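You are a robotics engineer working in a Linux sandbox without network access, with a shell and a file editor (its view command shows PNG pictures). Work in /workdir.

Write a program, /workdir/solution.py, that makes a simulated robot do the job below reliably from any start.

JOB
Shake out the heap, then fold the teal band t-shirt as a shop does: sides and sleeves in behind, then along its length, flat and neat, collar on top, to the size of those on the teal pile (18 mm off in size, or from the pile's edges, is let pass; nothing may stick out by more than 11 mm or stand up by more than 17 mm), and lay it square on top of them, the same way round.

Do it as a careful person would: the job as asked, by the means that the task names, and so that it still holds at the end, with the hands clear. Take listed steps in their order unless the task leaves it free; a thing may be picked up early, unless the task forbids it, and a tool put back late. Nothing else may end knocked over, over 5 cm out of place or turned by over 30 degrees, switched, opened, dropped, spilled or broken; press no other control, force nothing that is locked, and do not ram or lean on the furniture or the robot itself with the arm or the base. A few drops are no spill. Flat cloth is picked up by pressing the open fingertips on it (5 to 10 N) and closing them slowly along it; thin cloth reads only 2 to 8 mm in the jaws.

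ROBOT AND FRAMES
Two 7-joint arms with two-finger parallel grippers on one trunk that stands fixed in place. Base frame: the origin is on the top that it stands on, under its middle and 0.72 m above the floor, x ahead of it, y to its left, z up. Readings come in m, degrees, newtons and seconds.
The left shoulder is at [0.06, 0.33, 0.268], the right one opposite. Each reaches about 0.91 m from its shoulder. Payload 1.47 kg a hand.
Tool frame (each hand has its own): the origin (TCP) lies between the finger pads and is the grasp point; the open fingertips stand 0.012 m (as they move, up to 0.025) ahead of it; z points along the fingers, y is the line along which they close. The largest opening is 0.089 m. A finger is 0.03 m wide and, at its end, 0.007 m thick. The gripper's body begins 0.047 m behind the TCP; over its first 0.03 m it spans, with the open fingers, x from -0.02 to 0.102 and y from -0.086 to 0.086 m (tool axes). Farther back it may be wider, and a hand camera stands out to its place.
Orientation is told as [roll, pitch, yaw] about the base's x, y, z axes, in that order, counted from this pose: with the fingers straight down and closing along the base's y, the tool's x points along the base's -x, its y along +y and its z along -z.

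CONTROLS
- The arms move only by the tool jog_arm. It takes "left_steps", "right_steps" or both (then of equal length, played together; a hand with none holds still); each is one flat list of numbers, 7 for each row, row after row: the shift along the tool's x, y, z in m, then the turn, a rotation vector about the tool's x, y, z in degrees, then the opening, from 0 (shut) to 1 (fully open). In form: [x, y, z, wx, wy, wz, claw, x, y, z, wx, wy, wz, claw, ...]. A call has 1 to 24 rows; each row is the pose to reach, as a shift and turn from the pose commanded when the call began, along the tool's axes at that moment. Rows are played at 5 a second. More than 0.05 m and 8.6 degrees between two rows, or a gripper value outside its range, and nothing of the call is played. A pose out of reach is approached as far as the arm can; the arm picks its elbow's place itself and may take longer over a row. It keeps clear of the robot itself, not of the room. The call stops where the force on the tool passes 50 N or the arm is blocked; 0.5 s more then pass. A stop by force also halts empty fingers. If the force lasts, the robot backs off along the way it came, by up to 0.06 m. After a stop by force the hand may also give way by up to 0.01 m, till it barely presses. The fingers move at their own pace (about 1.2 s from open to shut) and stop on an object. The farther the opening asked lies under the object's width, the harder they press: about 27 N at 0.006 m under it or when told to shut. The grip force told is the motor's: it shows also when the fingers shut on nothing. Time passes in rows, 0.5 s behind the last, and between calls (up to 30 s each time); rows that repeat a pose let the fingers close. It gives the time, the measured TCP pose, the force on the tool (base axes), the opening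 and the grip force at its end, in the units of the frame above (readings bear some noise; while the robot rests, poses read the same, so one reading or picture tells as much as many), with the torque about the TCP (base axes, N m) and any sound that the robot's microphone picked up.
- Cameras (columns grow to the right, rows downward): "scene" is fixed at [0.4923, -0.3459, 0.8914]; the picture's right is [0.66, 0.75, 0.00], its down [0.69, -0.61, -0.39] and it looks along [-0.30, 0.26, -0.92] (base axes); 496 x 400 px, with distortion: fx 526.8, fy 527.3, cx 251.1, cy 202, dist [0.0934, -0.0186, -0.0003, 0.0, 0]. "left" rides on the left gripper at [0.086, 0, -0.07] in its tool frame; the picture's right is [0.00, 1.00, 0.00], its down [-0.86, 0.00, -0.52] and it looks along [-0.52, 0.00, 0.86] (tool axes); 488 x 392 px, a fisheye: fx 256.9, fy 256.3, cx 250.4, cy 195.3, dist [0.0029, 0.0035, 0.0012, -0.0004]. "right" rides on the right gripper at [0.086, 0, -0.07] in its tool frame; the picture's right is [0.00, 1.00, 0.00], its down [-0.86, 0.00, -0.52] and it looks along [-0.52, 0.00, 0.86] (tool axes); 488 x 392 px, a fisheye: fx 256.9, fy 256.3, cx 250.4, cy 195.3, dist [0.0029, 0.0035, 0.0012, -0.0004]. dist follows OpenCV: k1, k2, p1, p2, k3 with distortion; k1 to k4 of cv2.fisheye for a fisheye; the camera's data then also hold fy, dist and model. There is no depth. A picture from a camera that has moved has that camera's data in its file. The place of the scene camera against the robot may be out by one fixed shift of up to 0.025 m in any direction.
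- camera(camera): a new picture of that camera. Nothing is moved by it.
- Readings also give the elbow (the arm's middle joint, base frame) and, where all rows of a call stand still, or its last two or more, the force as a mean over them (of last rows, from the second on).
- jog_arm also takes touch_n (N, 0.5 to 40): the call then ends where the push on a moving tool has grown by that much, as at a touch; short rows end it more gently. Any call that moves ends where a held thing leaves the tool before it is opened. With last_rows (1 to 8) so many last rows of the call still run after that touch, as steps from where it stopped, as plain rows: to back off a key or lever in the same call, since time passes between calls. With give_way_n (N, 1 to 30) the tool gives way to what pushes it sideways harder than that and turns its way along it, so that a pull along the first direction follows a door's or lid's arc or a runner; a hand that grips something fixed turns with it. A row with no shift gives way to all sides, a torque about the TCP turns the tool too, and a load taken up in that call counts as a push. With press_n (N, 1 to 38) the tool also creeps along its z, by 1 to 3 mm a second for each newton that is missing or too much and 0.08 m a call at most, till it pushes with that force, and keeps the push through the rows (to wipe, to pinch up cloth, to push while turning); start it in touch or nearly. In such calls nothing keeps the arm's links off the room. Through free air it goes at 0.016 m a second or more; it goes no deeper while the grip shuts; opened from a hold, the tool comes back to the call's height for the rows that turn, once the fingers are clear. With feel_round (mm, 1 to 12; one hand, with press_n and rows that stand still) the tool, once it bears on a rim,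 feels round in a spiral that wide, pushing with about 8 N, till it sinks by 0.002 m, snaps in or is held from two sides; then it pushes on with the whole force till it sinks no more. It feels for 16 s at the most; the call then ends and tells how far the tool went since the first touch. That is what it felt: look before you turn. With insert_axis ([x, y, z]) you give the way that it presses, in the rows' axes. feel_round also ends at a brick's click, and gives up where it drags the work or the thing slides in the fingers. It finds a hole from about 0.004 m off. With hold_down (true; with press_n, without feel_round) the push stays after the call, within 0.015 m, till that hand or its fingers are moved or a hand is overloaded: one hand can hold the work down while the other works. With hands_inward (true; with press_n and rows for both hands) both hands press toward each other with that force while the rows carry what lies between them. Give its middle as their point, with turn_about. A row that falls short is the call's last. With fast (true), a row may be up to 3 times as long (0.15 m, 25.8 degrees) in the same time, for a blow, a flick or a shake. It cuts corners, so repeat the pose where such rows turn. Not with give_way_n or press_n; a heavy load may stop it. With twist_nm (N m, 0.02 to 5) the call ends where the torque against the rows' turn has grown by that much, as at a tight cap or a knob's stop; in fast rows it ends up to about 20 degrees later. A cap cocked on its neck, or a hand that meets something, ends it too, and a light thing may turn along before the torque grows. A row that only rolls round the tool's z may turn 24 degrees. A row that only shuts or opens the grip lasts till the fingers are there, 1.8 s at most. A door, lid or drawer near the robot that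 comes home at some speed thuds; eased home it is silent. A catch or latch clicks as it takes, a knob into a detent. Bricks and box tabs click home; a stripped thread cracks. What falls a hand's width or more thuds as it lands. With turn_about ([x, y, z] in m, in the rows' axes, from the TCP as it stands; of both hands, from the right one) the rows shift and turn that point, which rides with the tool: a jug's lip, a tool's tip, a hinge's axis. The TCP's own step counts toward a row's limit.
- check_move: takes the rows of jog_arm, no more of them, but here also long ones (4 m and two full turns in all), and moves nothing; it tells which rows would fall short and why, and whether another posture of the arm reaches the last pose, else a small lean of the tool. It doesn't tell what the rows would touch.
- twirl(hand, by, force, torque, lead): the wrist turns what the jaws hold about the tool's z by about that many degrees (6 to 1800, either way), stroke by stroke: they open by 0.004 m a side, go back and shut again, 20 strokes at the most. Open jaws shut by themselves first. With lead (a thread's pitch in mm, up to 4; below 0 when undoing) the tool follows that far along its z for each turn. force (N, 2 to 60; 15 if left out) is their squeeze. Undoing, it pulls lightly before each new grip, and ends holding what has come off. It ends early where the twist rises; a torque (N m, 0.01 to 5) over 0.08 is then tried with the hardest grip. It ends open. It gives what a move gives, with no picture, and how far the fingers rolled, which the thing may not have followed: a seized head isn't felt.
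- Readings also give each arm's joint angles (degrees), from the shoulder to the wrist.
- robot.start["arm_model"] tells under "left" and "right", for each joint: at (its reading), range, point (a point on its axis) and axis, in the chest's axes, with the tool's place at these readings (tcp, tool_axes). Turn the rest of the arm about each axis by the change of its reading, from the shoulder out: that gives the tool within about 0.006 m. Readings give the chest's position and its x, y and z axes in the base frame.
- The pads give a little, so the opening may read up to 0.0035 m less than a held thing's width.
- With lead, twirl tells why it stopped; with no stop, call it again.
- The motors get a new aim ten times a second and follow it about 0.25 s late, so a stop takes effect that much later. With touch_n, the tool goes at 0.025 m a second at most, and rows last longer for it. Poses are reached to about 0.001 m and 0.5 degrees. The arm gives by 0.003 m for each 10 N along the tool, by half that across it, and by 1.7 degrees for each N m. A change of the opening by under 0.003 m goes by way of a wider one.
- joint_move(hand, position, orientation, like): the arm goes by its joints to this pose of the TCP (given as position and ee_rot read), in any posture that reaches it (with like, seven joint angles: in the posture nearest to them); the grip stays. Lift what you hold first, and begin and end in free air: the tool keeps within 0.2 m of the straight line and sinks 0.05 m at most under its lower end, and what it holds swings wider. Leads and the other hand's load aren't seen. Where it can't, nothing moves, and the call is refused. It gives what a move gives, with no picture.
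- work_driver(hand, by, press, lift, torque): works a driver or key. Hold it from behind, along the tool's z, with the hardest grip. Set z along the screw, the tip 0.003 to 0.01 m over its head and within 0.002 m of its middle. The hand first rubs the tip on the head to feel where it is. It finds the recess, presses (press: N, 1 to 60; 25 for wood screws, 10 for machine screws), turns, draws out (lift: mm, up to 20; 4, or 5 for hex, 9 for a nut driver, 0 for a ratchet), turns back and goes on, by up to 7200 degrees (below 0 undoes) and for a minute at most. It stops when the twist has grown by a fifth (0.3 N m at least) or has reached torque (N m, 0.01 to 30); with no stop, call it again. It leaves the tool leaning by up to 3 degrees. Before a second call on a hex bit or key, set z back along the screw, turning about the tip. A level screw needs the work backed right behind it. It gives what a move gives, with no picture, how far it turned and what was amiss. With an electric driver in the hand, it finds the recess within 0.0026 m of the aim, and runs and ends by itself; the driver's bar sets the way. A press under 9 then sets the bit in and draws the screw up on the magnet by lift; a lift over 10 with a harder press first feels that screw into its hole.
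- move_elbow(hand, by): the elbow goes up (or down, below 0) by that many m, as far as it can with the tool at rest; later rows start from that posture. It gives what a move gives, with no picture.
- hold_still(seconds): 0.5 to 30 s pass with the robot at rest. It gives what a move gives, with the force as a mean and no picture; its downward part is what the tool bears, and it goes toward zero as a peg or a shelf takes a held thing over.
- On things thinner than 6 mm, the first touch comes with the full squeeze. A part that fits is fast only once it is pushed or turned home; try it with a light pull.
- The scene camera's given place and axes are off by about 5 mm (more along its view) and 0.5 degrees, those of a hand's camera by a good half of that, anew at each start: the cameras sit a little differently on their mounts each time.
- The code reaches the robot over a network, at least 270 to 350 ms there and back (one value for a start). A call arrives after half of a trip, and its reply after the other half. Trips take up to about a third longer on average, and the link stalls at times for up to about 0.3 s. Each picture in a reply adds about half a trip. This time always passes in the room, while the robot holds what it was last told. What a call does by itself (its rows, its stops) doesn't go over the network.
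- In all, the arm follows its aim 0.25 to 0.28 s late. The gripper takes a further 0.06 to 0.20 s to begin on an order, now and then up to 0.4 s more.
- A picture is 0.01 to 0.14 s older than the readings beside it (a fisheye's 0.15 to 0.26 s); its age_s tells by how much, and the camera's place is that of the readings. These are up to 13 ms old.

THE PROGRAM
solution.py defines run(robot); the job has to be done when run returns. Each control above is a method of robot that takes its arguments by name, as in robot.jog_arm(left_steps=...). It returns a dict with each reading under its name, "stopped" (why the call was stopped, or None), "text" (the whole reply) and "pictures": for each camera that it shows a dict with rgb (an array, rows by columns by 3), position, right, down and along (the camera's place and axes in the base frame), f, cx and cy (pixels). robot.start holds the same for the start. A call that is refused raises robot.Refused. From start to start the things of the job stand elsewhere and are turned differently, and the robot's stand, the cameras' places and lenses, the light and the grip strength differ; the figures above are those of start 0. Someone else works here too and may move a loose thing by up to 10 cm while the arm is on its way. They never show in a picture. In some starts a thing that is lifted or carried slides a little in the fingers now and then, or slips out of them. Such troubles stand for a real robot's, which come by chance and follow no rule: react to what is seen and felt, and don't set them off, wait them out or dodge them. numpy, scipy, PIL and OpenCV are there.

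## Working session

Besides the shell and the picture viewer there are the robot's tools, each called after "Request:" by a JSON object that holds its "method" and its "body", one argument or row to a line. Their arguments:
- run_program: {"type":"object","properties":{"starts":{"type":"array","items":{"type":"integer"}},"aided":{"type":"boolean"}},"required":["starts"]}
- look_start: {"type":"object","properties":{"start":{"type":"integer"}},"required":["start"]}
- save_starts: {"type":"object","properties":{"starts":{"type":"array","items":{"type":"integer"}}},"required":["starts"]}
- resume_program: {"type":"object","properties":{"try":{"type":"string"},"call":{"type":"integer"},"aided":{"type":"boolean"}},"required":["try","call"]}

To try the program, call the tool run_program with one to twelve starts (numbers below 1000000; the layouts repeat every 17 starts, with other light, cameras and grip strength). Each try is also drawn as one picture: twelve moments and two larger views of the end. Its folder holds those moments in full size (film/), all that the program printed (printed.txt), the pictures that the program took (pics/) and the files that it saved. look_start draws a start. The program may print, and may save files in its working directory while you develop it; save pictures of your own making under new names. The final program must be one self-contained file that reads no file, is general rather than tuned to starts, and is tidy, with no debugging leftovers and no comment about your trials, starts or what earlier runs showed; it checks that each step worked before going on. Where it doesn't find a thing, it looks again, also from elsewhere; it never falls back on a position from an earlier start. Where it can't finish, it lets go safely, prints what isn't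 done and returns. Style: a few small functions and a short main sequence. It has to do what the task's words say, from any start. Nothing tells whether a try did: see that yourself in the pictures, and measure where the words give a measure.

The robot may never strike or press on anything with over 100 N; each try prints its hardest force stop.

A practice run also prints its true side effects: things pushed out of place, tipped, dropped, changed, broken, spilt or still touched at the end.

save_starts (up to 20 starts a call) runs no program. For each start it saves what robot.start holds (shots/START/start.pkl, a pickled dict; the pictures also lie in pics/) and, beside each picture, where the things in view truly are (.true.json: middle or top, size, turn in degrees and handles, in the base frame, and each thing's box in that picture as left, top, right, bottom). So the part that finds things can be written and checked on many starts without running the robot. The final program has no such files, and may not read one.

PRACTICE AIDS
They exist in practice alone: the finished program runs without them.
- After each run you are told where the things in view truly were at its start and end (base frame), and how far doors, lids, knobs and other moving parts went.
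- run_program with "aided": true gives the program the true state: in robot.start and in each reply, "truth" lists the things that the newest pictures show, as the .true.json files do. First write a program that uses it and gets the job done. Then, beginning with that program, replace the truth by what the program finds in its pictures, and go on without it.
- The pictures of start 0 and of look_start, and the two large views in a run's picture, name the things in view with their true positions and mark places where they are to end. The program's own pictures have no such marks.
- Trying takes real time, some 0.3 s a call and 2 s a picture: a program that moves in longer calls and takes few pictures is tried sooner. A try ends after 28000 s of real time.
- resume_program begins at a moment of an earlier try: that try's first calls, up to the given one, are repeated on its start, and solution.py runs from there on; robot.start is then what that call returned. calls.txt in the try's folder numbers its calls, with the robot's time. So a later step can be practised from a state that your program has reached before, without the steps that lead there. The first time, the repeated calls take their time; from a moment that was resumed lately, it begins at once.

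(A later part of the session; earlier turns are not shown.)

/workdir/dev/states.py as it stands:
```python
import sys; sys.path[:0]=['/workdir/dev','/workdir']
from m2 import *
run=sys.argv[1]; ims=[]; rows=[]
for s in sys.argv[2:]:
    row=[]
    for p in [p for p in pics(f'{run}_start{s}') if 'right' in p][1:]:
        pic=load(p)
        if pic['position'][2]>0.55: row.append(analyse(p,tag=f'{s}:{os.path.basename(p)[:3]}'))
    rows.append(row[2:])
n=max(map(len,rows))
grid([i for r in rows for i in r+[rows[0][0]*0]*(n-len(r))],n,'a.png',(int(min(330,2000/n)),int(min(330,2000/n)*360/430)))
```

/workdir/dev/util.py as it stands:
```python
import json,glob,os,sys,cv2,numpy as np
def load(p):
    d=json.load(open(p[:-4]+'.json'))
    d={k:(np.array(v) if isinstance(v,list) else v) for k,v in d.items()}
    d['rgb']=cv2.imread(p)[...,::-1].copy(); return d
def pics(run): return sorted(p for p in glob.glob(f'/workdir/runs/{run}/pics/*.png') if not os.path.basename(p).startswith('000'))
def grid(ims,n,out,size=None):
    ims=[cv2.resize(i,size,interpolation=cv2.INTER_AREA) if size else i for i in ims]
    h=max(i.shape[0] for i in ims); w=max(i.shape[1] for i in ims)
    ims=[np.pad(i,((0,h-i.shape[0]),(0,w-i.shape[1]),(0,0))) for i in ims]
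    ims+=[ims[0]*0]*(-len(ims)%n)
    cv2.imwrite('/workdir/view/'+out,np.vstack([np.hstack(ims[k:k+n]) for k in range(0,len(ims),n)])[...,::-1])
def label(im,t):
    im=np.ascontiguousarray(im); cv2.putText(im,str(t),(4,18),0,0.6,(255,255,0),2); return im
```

View /workdir/view/a.png

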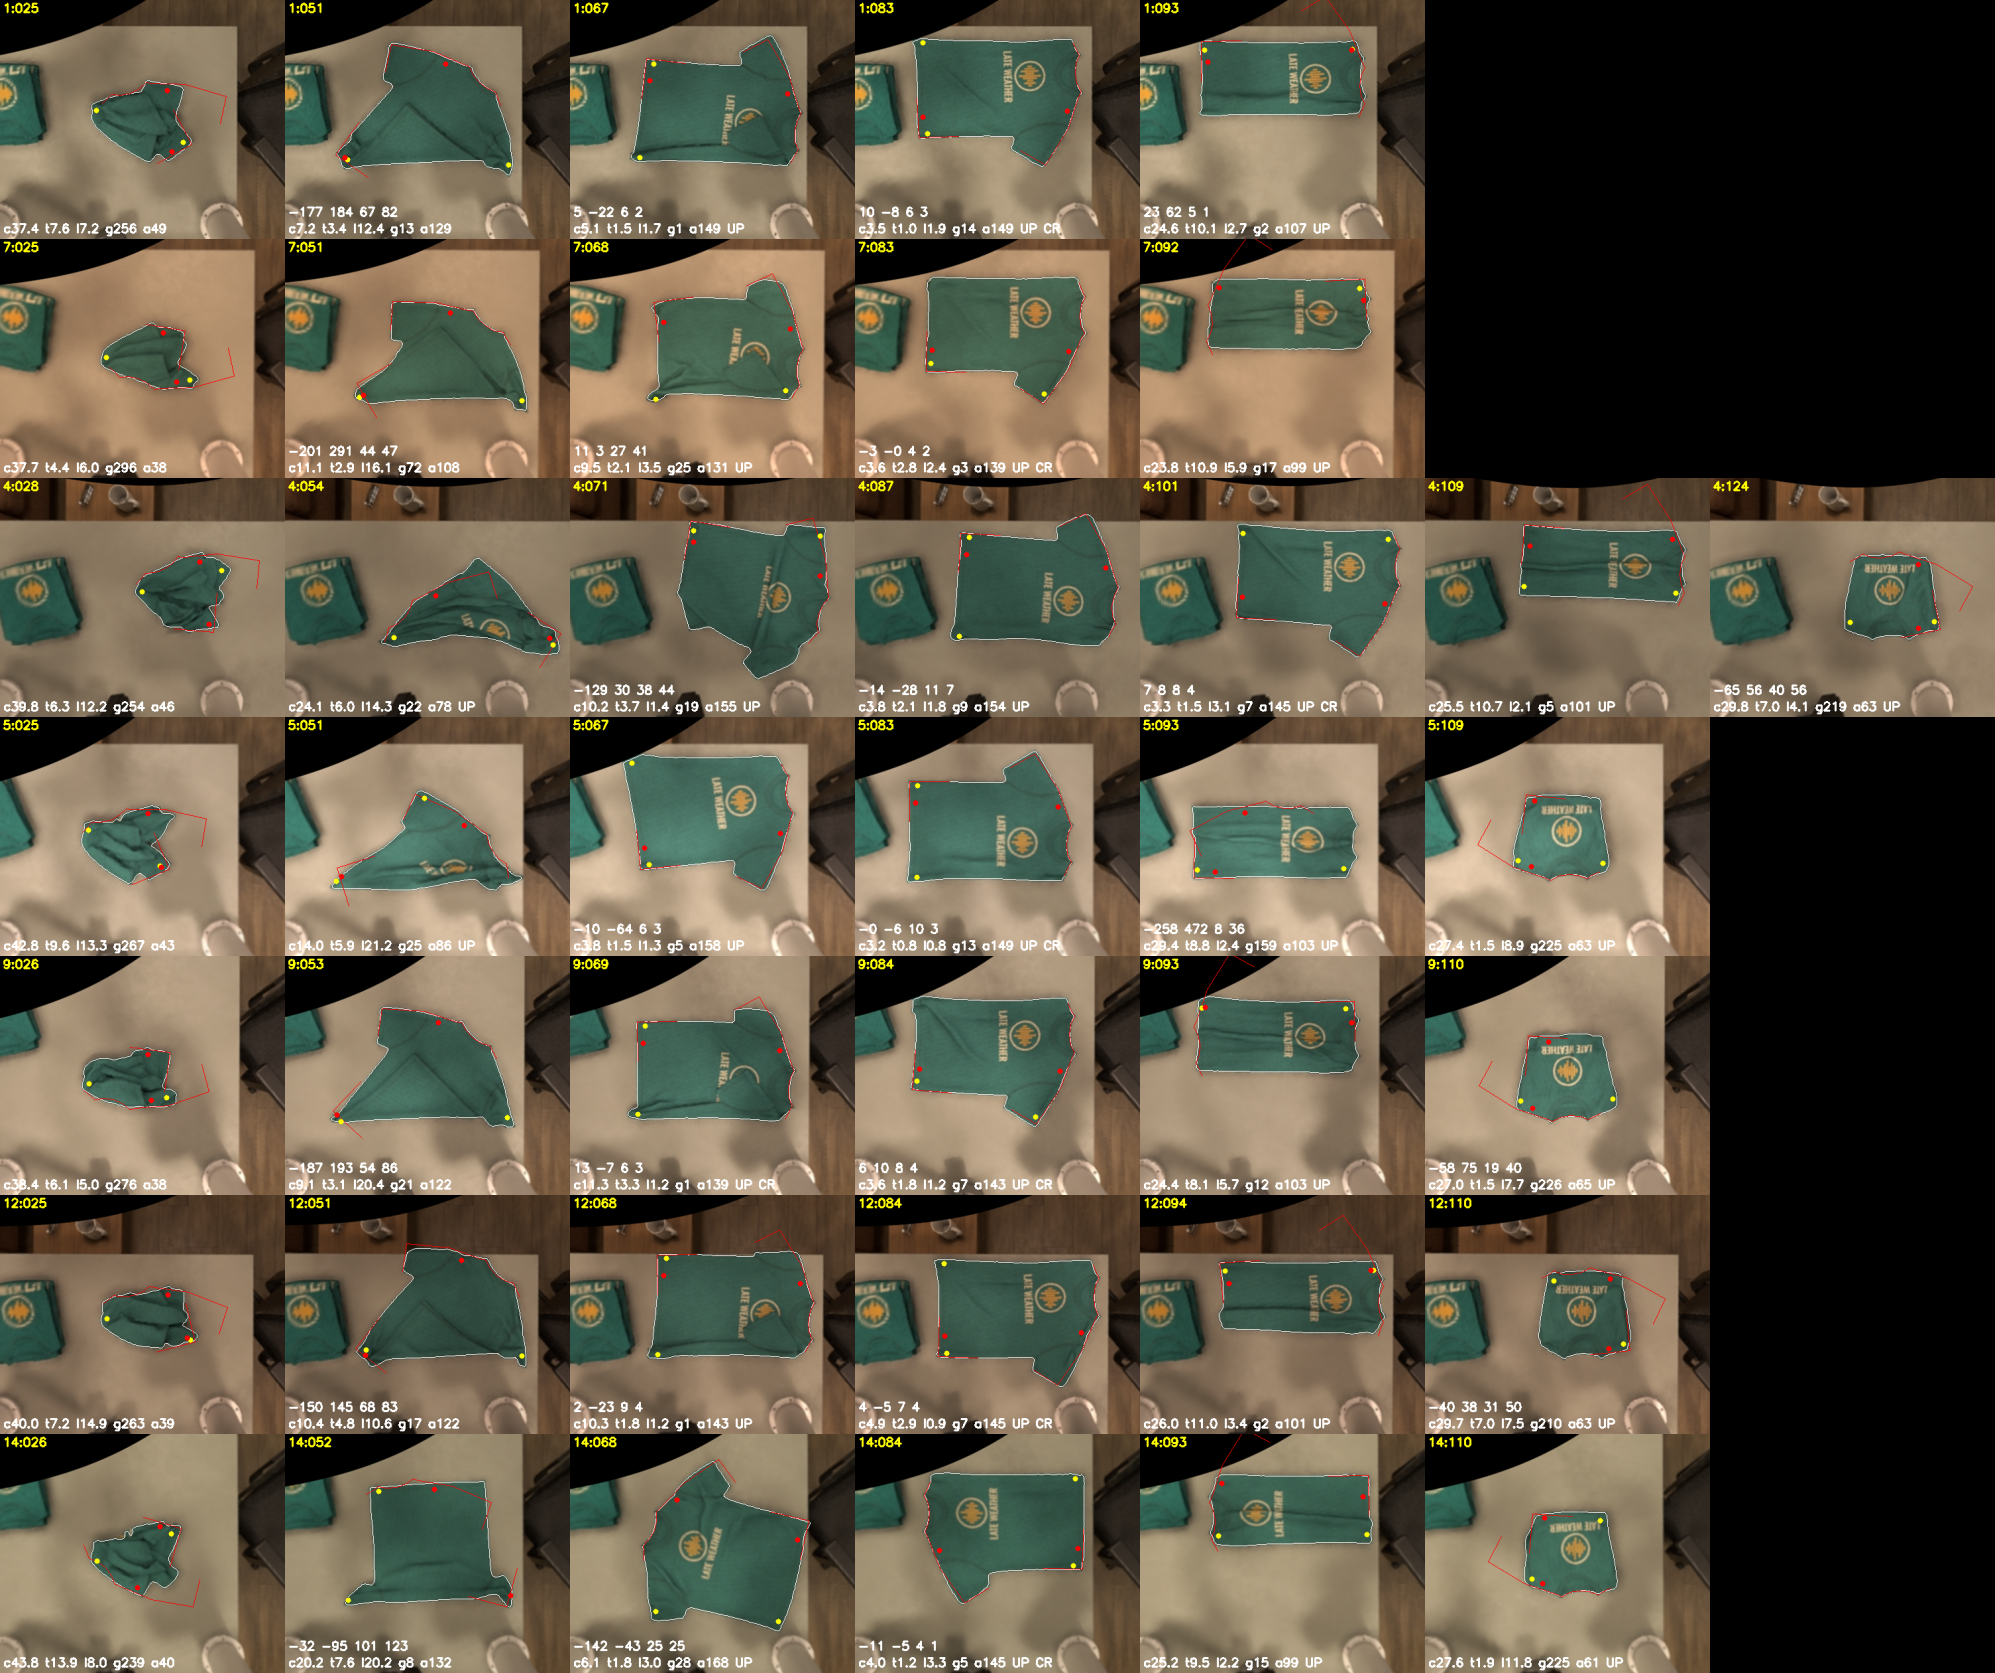

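```bash
cd /workdir; cat > dev/tail.py <<'E'
import sys; sys.path[:0]=['/workdir/dev','/workdir']
from util import *
run,a,b=sys.argv[1],int(sys.argv[2]),int(sys.argv[3]); ims=[]
for s in sys.argv[4:]:
    ps=pics(f'{run}_start{s}'); ps=ps[a:b or None]
    ims+=[label(load(p)['rgb'],s+':'+os.path.basename(p)[:-4]) for p in ps]
n=(b-a) if b-a<=5 else (b-a+1)//2
grid(ims,n,'a.png',(400,320))
E
python3 dev/tail.py 010 -10 0 1 7
```

```text
(no output)
```

View /workdir/view/a.png

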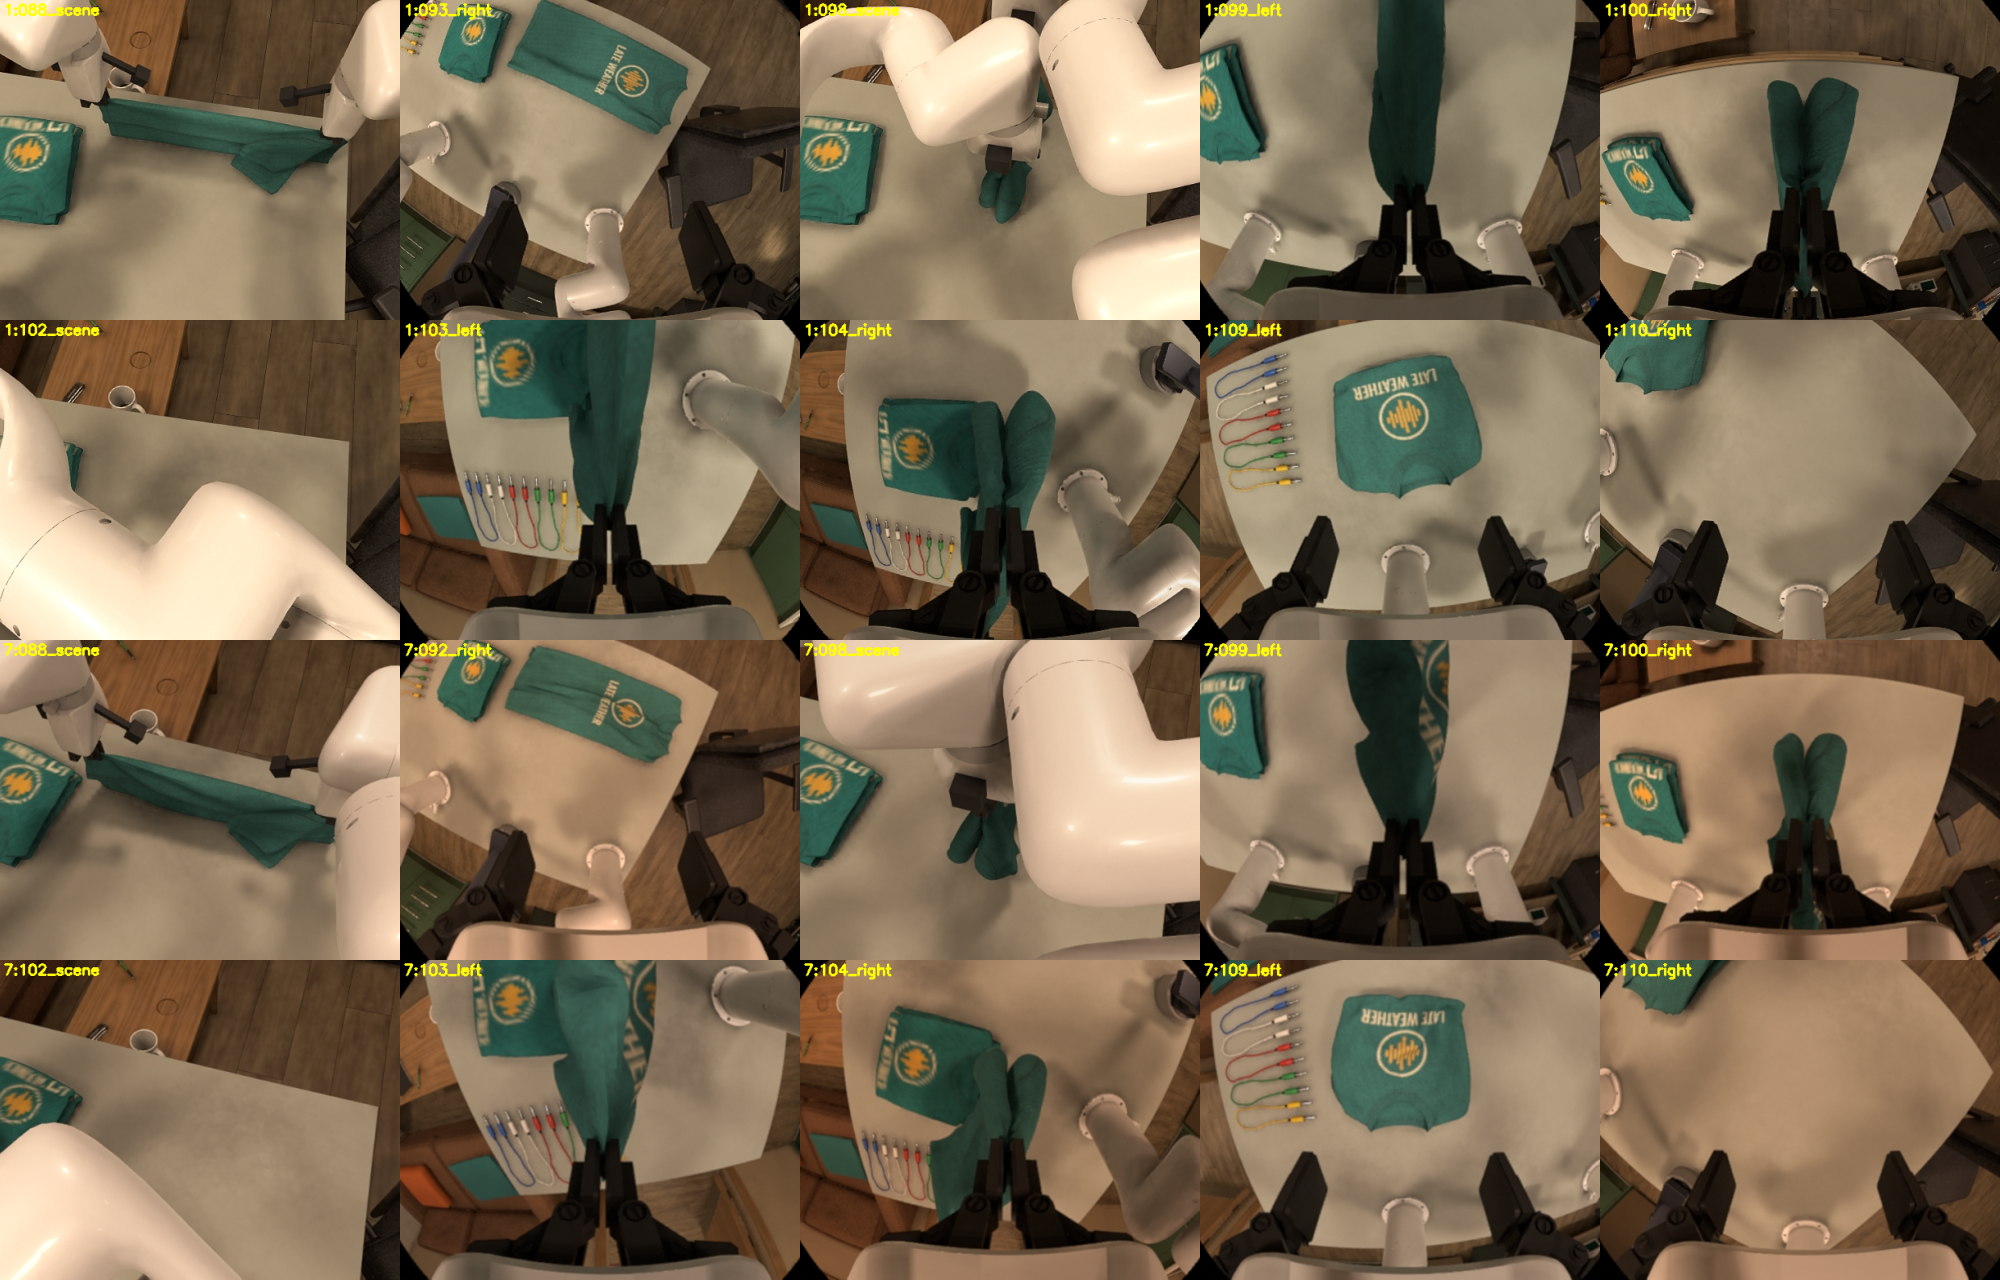

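```bash
cd /workdir; python3 dev/tail.py 010 -6 -1 4 5 9 12 14; for s in 4 5 9 12 14; do grep -A12 PACKET runs/010_start$s/log.txt | grep -E "PACKET|press_n|jog_arm" | head -4 | sed 's/q\[[^]]*\]//g' | cut -c1-220; done
```

```text
PACKET {'centre': (0.372-0.2069j), 'axis': (1+0j), 'length': 0.252, 'width': 0.2738}
  [2752] t=248.6 #99 jog_arm 16   L [0.2912, -0.0886, 0.0378] F[0.4, 1.1, 0.5] w53.5  R [0.2918, -0.3282, 0.0424] F[0.5, 0.6, 1.3] w52.8 
  [2806] t=252.0 #100 jog_arm 3 {'press_n': 9}  L [0.2936, -0.0891, 0.0325] F[1.1, -0.4, 8.8] w7.2  R [0.2927, -0.3286, 0.0331] F[1.2, 0.4, 8.2] w4.7 
  [2834] t=254.6 #101 jog_arm 9   L [0.4449, -0.0888, 0.294] F[0.3, 0.3, -0.7] w6.9  R [0.4392, -0.3277, 0.2983] F[0.9, 0.4, 0.6] w3.9 
PACKET {'centre': (0.3691-0.0697j), 'axis': (1+0j), 'length': 0.2537, 'width': 0.2767}
  [2567] t=208.5 #85 jog_arm 19   L [0.2866, 0.0514, 0.0414] F[0.1, -0.6, -0.4] w52.6  R [0.2851, -0.1903, 0.0407] F[0.0, -0.4, 1.4] w53.5 
  [2616] t=212.1 #86 jog_arm 3 {'press_n': 9}  L [0.2884, 0.0494, 0.0313] F[-1.1, -0.8, 7.3] w4.0  R [0.2873, -0.1892, 0.0338] F[0.6, 0.3, 9.5] w7.7 
  [2665] t=215.5 #87 jog_arm 9   L [0.4391, 0.0515, 0.2967] F[0.4, -0.1, -1.1] w3.4  R [0.4371, -0.1899, 0.2979] F[-0.9, 0.5, -0.2] w7.3 
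PACKET {'centre': (0.3644-0.0847j), 'axis': (0.9981+0.061j), 'length': 0.2586, 'width': 0.2845}
  [2523] t=221.4 #85 jog_arm 18   L [0.2713, 0.0358, 0.0392] F[-0.1, -0.6, 0.2] w52.8  R [0.286, -0.215, 0.0405] F[-0.2, 0.4, 0.0] w52.6 
  [2563] t=224.5 #86 jog_arm 3 {'press_n': 9}  L [0.2731, 0.0349, 0.0321] F[0.2, -0.1, 8.8] w3.6  R [0.2881, -0.2139, 0.0324] F[0.9, -0.3, 9.2] w4.3 
  [2595] t=227.4 #87 jog_arm 9   L [0.4228, 0.0454, 0.2984] F[1.0, 0.3, -0.6] w3.6  R [0.4372, -0.2062, 0.2999] F[0.2, 0.0, 0.3] w4.3 
PACKET {'centre': (0.371-0.1411j), 'axis': (0.9997+0.0262j), 'length': 0.2604, 'width': 0.2656}
  [2519] t=209.9 #85 jog_arm 17   L [0.2811, -0.0275, 0.0405] F[0.5, -0.8, 0.5] w52.8  R [0.2884, -0.2597, 0.0393] F[-0.2, -0.4, 0.4] w53.9 
  [2601] t=216.2 #86 jog_arm 3 {'press_n': 9}  L [0.2824, -0.0278, 0.0308] F[-0.9, 1.1, 8.7] w6.5  R [0.2907, -0.2587, 0.032] F[0.1, 0.9, 10.1] w6.9 
  [2640] t=219.6 #87 jog_arm 9   L [0.4323, -0.0242, 0.3005] F[0.6, 0.8, 1.3] w4.8  R [0.4422, -0.2546, 0.2975] F[-0.1, 0.7, -1.2] w6.3 
PACKET {'centre': (0.3696-0.0953j), 'axis': (0.9976+0.0698j), 'length': 0.2519, 'width': 0.2686}
  [2646] t=227.3 #85 jog_arm 18   L [0.2795, 0.0182, 0.0362] F[-0.4, -0.2, 0.8] w52.6  R [0.2959, -0.2173, 0.0401] F[0.0, 0.0, -0.2] w53.4 
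  [2702] t=230.7 #86 jog_arm 3 {'press_n': 9}  L [0.2795, 0.017, 0.0302] F[-2.0, -0.5, 8.7] w3.3  R [0.2998, -0.2166, 0.0343] F[2.2, 0.0, 9.1] w9.2 
  [2744] t=233.6 #87 jog_arm 9   L [0.4308, 0.0272, 0.2989] F[0.5, 0.6, -0.1] w3.3  R [0.4472, -0.204, 0.2976] F[-0.1, 0.2, -0.4] w7.9 
```

View /workdir/view/a.png

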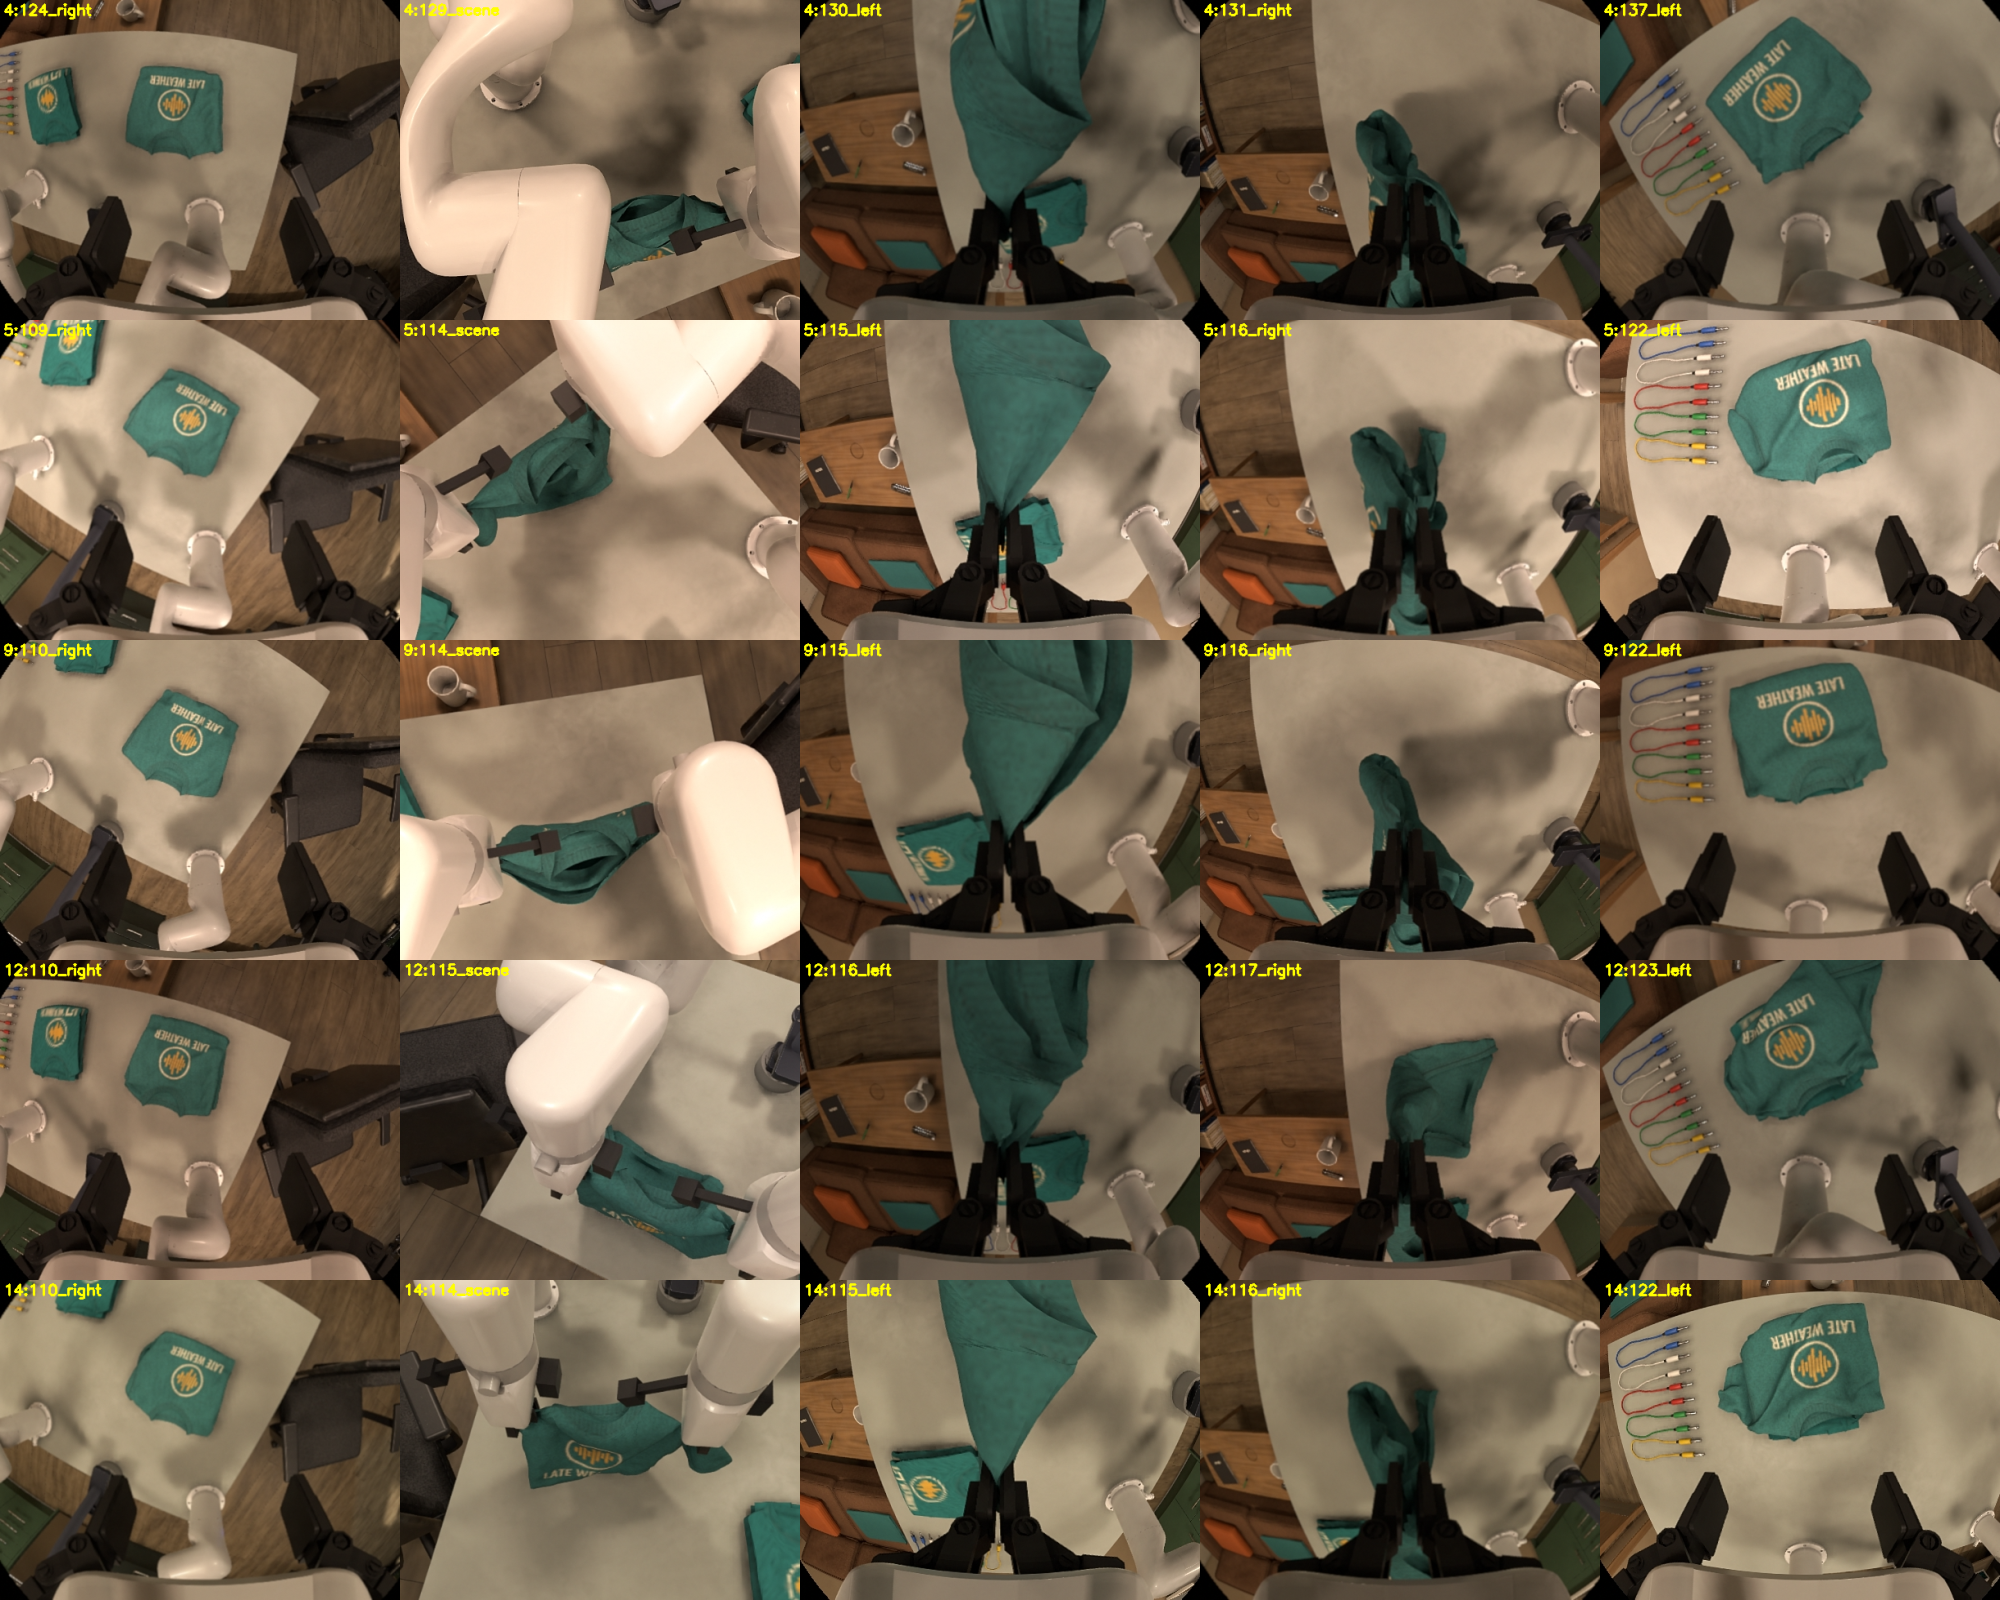

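```bash
cd /workdir; for s in 0 2 16; do echo == $s; grep ROOM runs/010_start$s/log.txt | sed 's/np.float64//g;s/np.complex128//g' | cut -c1-90;  grep -B1 "passed its limit" runs/010_start$s/log.txt | grep "t=" | sed 's/stopped in row/ROW/; s/the force on the tool passed its limit[^[]*\([LR] \[\)/ \1/' | cut -c10-260 | head -7; done; python3 dev/states.py 010 0 2 16 8 10
```

```text
== 0
ROOM namespace(far=(0.552), right=(-0.43000000000000005), pile=namespace(centre=(0.3720764
t=222.9 #87 jog_arm 12  ROW 9 (right hand):  L [0.3677, 0.0659, 0.1842] F[0.6, 0.6, -1.4] w3.3 q[17, -2, 20, 125, 8, 67, -57] R [0.3653, -0.3796, 0.192] F[0.6, -0.5, 0.0] w3.2 q[-11, -20, 3, 141, -1, 70, 83]
== 2
ROOM namespace(far=(0.598), right=(-0.43200000000000005), pile=namespace(centre=(0.3771915
t=86.2 #35 jog_arm 14  ROW 10 (right hand):  L [0.4495, 0.1042, 0.1972] F[-0.5, -1.1, -3.8] w4.5 q[15, -1, 15, 124, 0, 58, -67] R [0.4539, -0.408, 0.1986] F[0.0, 1.5, 0.1] w3.4 q[0, -11, -11, 134, -2, 57, -8]
t=225.7 #82 jog_arm 14  ROW 12 (right hand):  L [0.377, 0.0861, 0.1364] F[-1.2, -0.8, -1.2] w4.0 q[20, -6, 18, 140, 2, 46, -54] R [0.3781, -0.3491, 0.1452] F[-0.6, 1.9, 0.3] w4.3 q[-14, -24, 12, 154, 3, 49, 84]
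== 16
ROOM namespace(far=(0.552), right=(-0.482), pile=namespace(centre=(0.3199516553561948+0.20
t=128.1 #49 jog_arm 14  ROW 11 (right hand):  L [0.3971, 0.0632, 0.1541] F[-1.6, -0.9, -3.5] w2.1 q[-3, -2, 41, 132, 2, 50, -60] R [0.4077, -0.468, 0.1746] F[0.0, 1.0, -1.4] w3.8 q[-10, -16, -10, 142, -7, 52, 1]
t=149.2 #56 jog_arm 17  ROW 16 (right hand):  R [0.4009, -0.4448, 0.158] F[-0.6, 0.0, -1.3] w40.5 q[-35, -19, 21, 148, -4, 47, 89]
t=159.8 #60 jog_arm 16  ROW 15 (right hand):  R [0.3974, -0.4451, 0.1425] F[0.2, 1.5, 0.3] w39.8 q[-30, -17, 14, 149, -4, 45, 80]
t=170.3 #64 jog_arm 17  ROW 16 (right hand):  R [0.3973, -0.443, 0.1455] F[0.4, 0.4, -0.2] w40.4 q[-30, -17, 14, 149, -3, 46, 85]
t=180.9 #68 jog_arm 17  ROW 16 (right hand):  R [0.3968, -0.4457, 0.1374] F[-0.1, 0.3, -1.8] w40.2 q[-30, -16, 14, 150, -4, 43, 90]
t=234.4 #87 jog_arm 14  ROW 14 (right hand):  L [0.3112, 0.0633, 0.0908] F[-1.6, -0.1, -3.5] w1.9 q[12, -6, 35, 148, 6, 38, -40] R [0.3196, -0.4685, 0.0955] F[-0.2, 2.4, 0.5] w6.0 q[-9, -23, -21, 163, -13, 39, -10]
```

View /workdir/view/a.png

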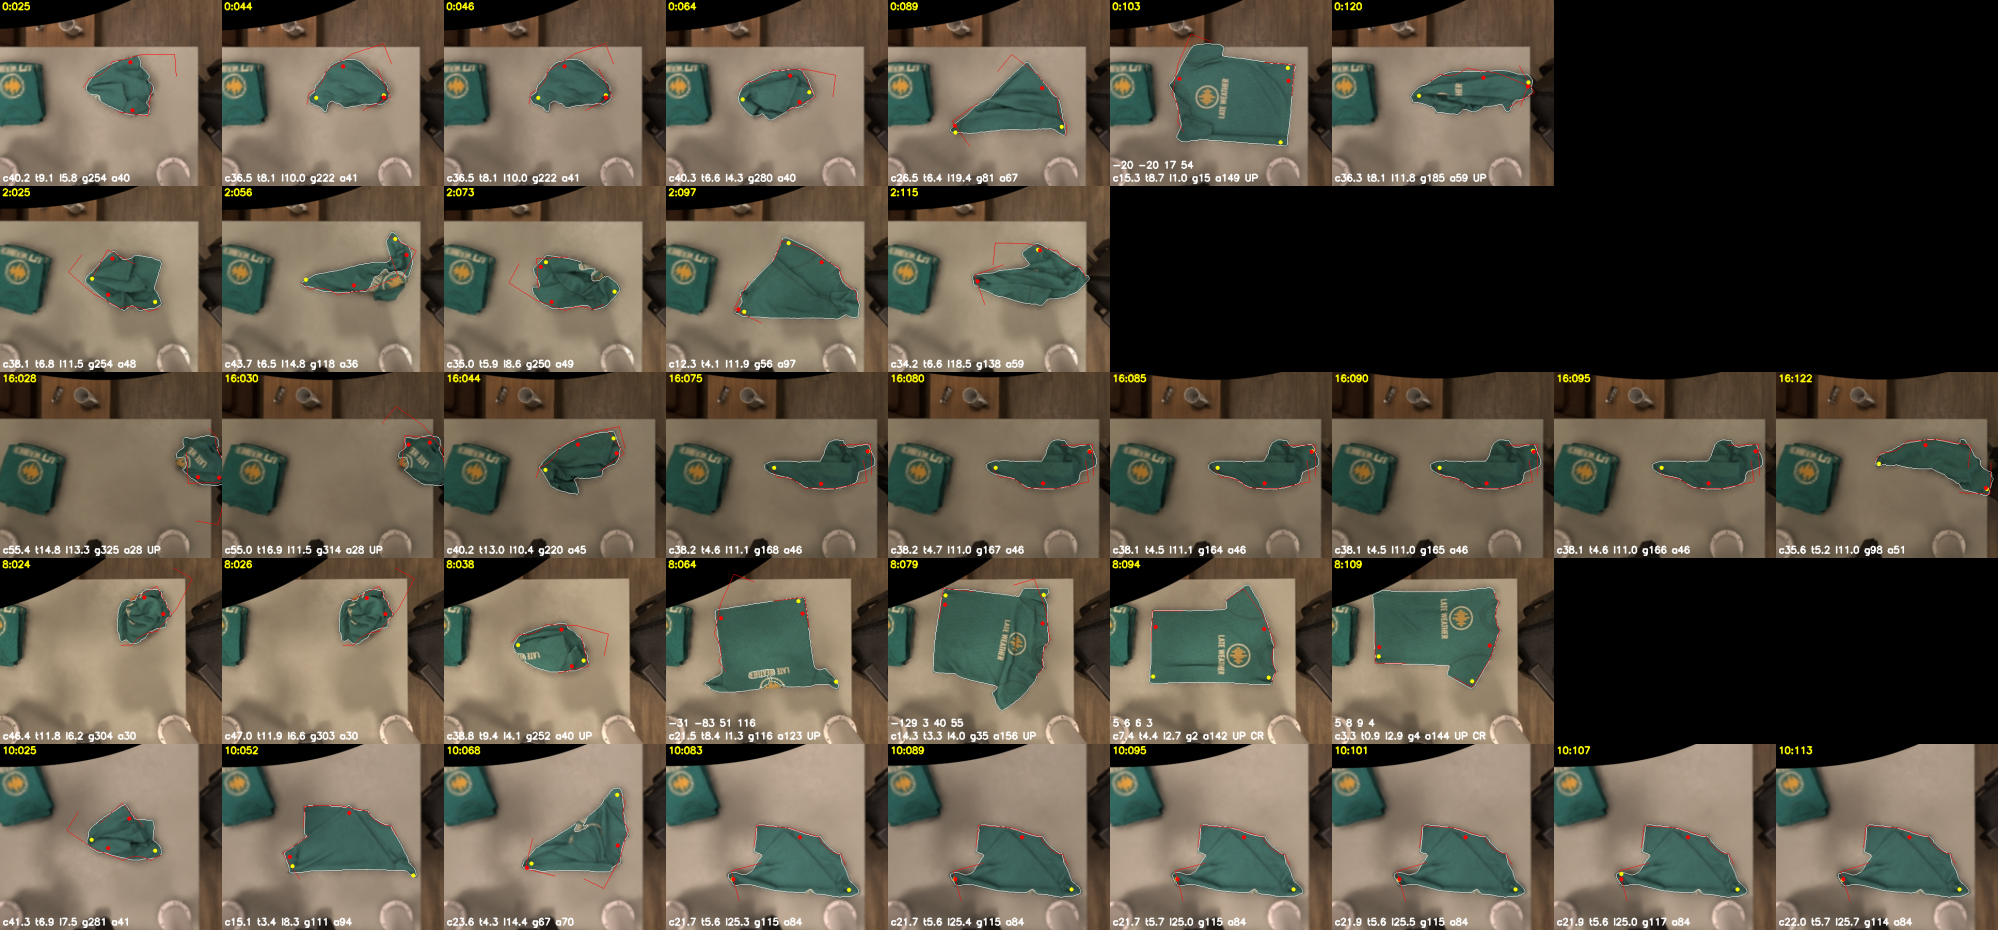

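View /workdir/runs/010_start16/film.png

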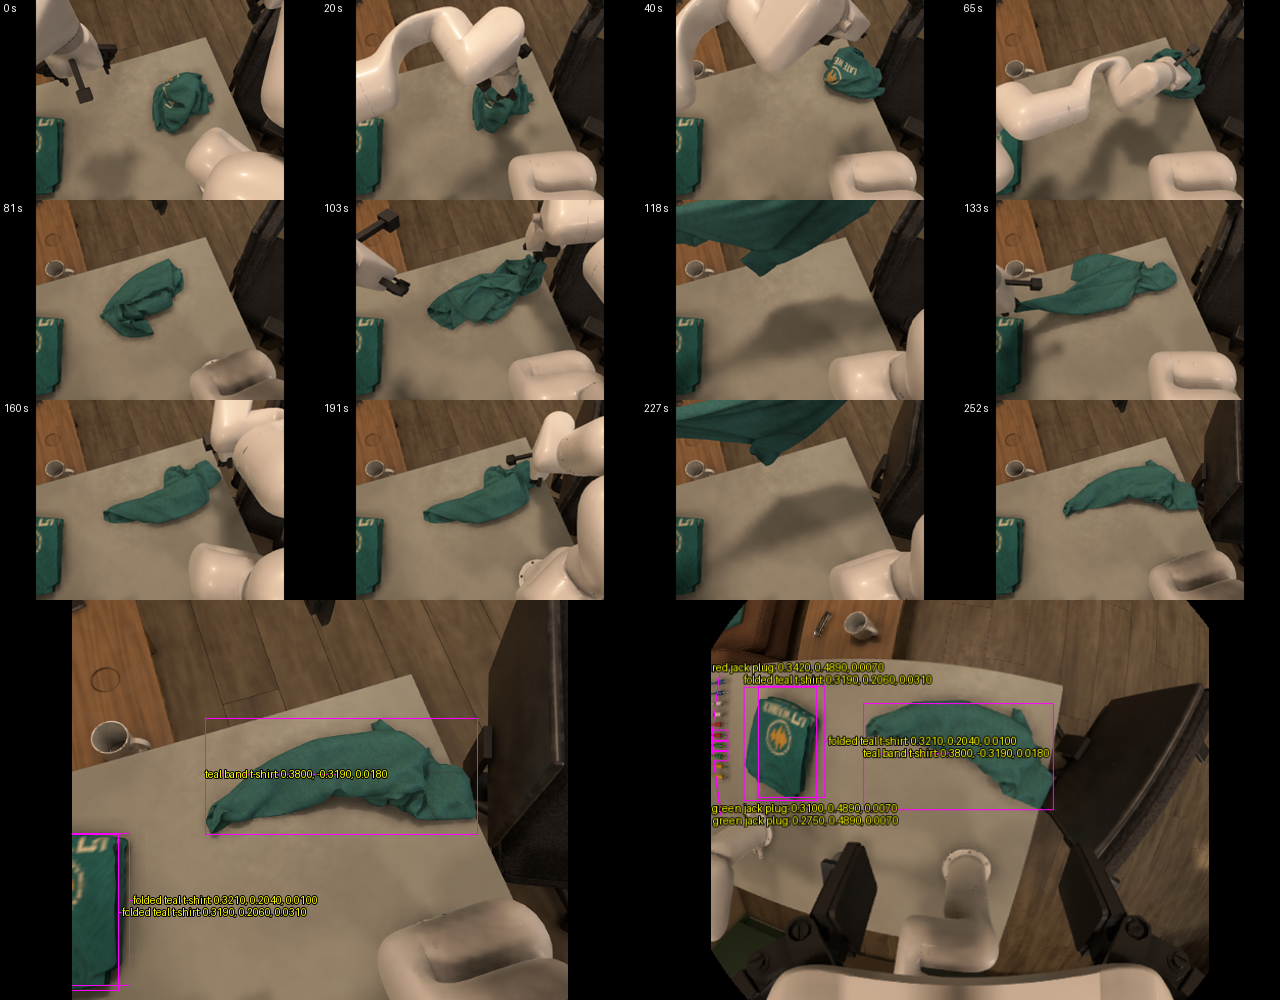

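```bash
cd /workdir; python3 - <<'E'
import json,glob
seen=set()
for s in range(17):
    for f in sorted(glob.glob(f'shots/{s}/pics/*.true.json')+glob.glob(f'shots/{s}/*.true.json')):
        d=json.load(open(f)); d=d if isinstance(d,list) else d.get('things',d)
        for o in d:
            if 'chair' in o['name'] and (s,o['name']) not in seen:
                seen.add((s,o['name'])); print(s,{k:v for k,v in o.items() if k!='box'})
E
cat > dev/chair.py <<'E'
import sys; sys.path[:0]=['/workdir/dev','/workdir']
from util import *
ims=[label(load([p for p in pics(f'010_start{s}') if 'right' in p][0])['rgb'],s) for s in [0,1,2,4,5,7,8,9,10,12,14,16]]
grid(ims,4,'a.png')
E
python3 dev/chair.py
```

```text
(no output)
```

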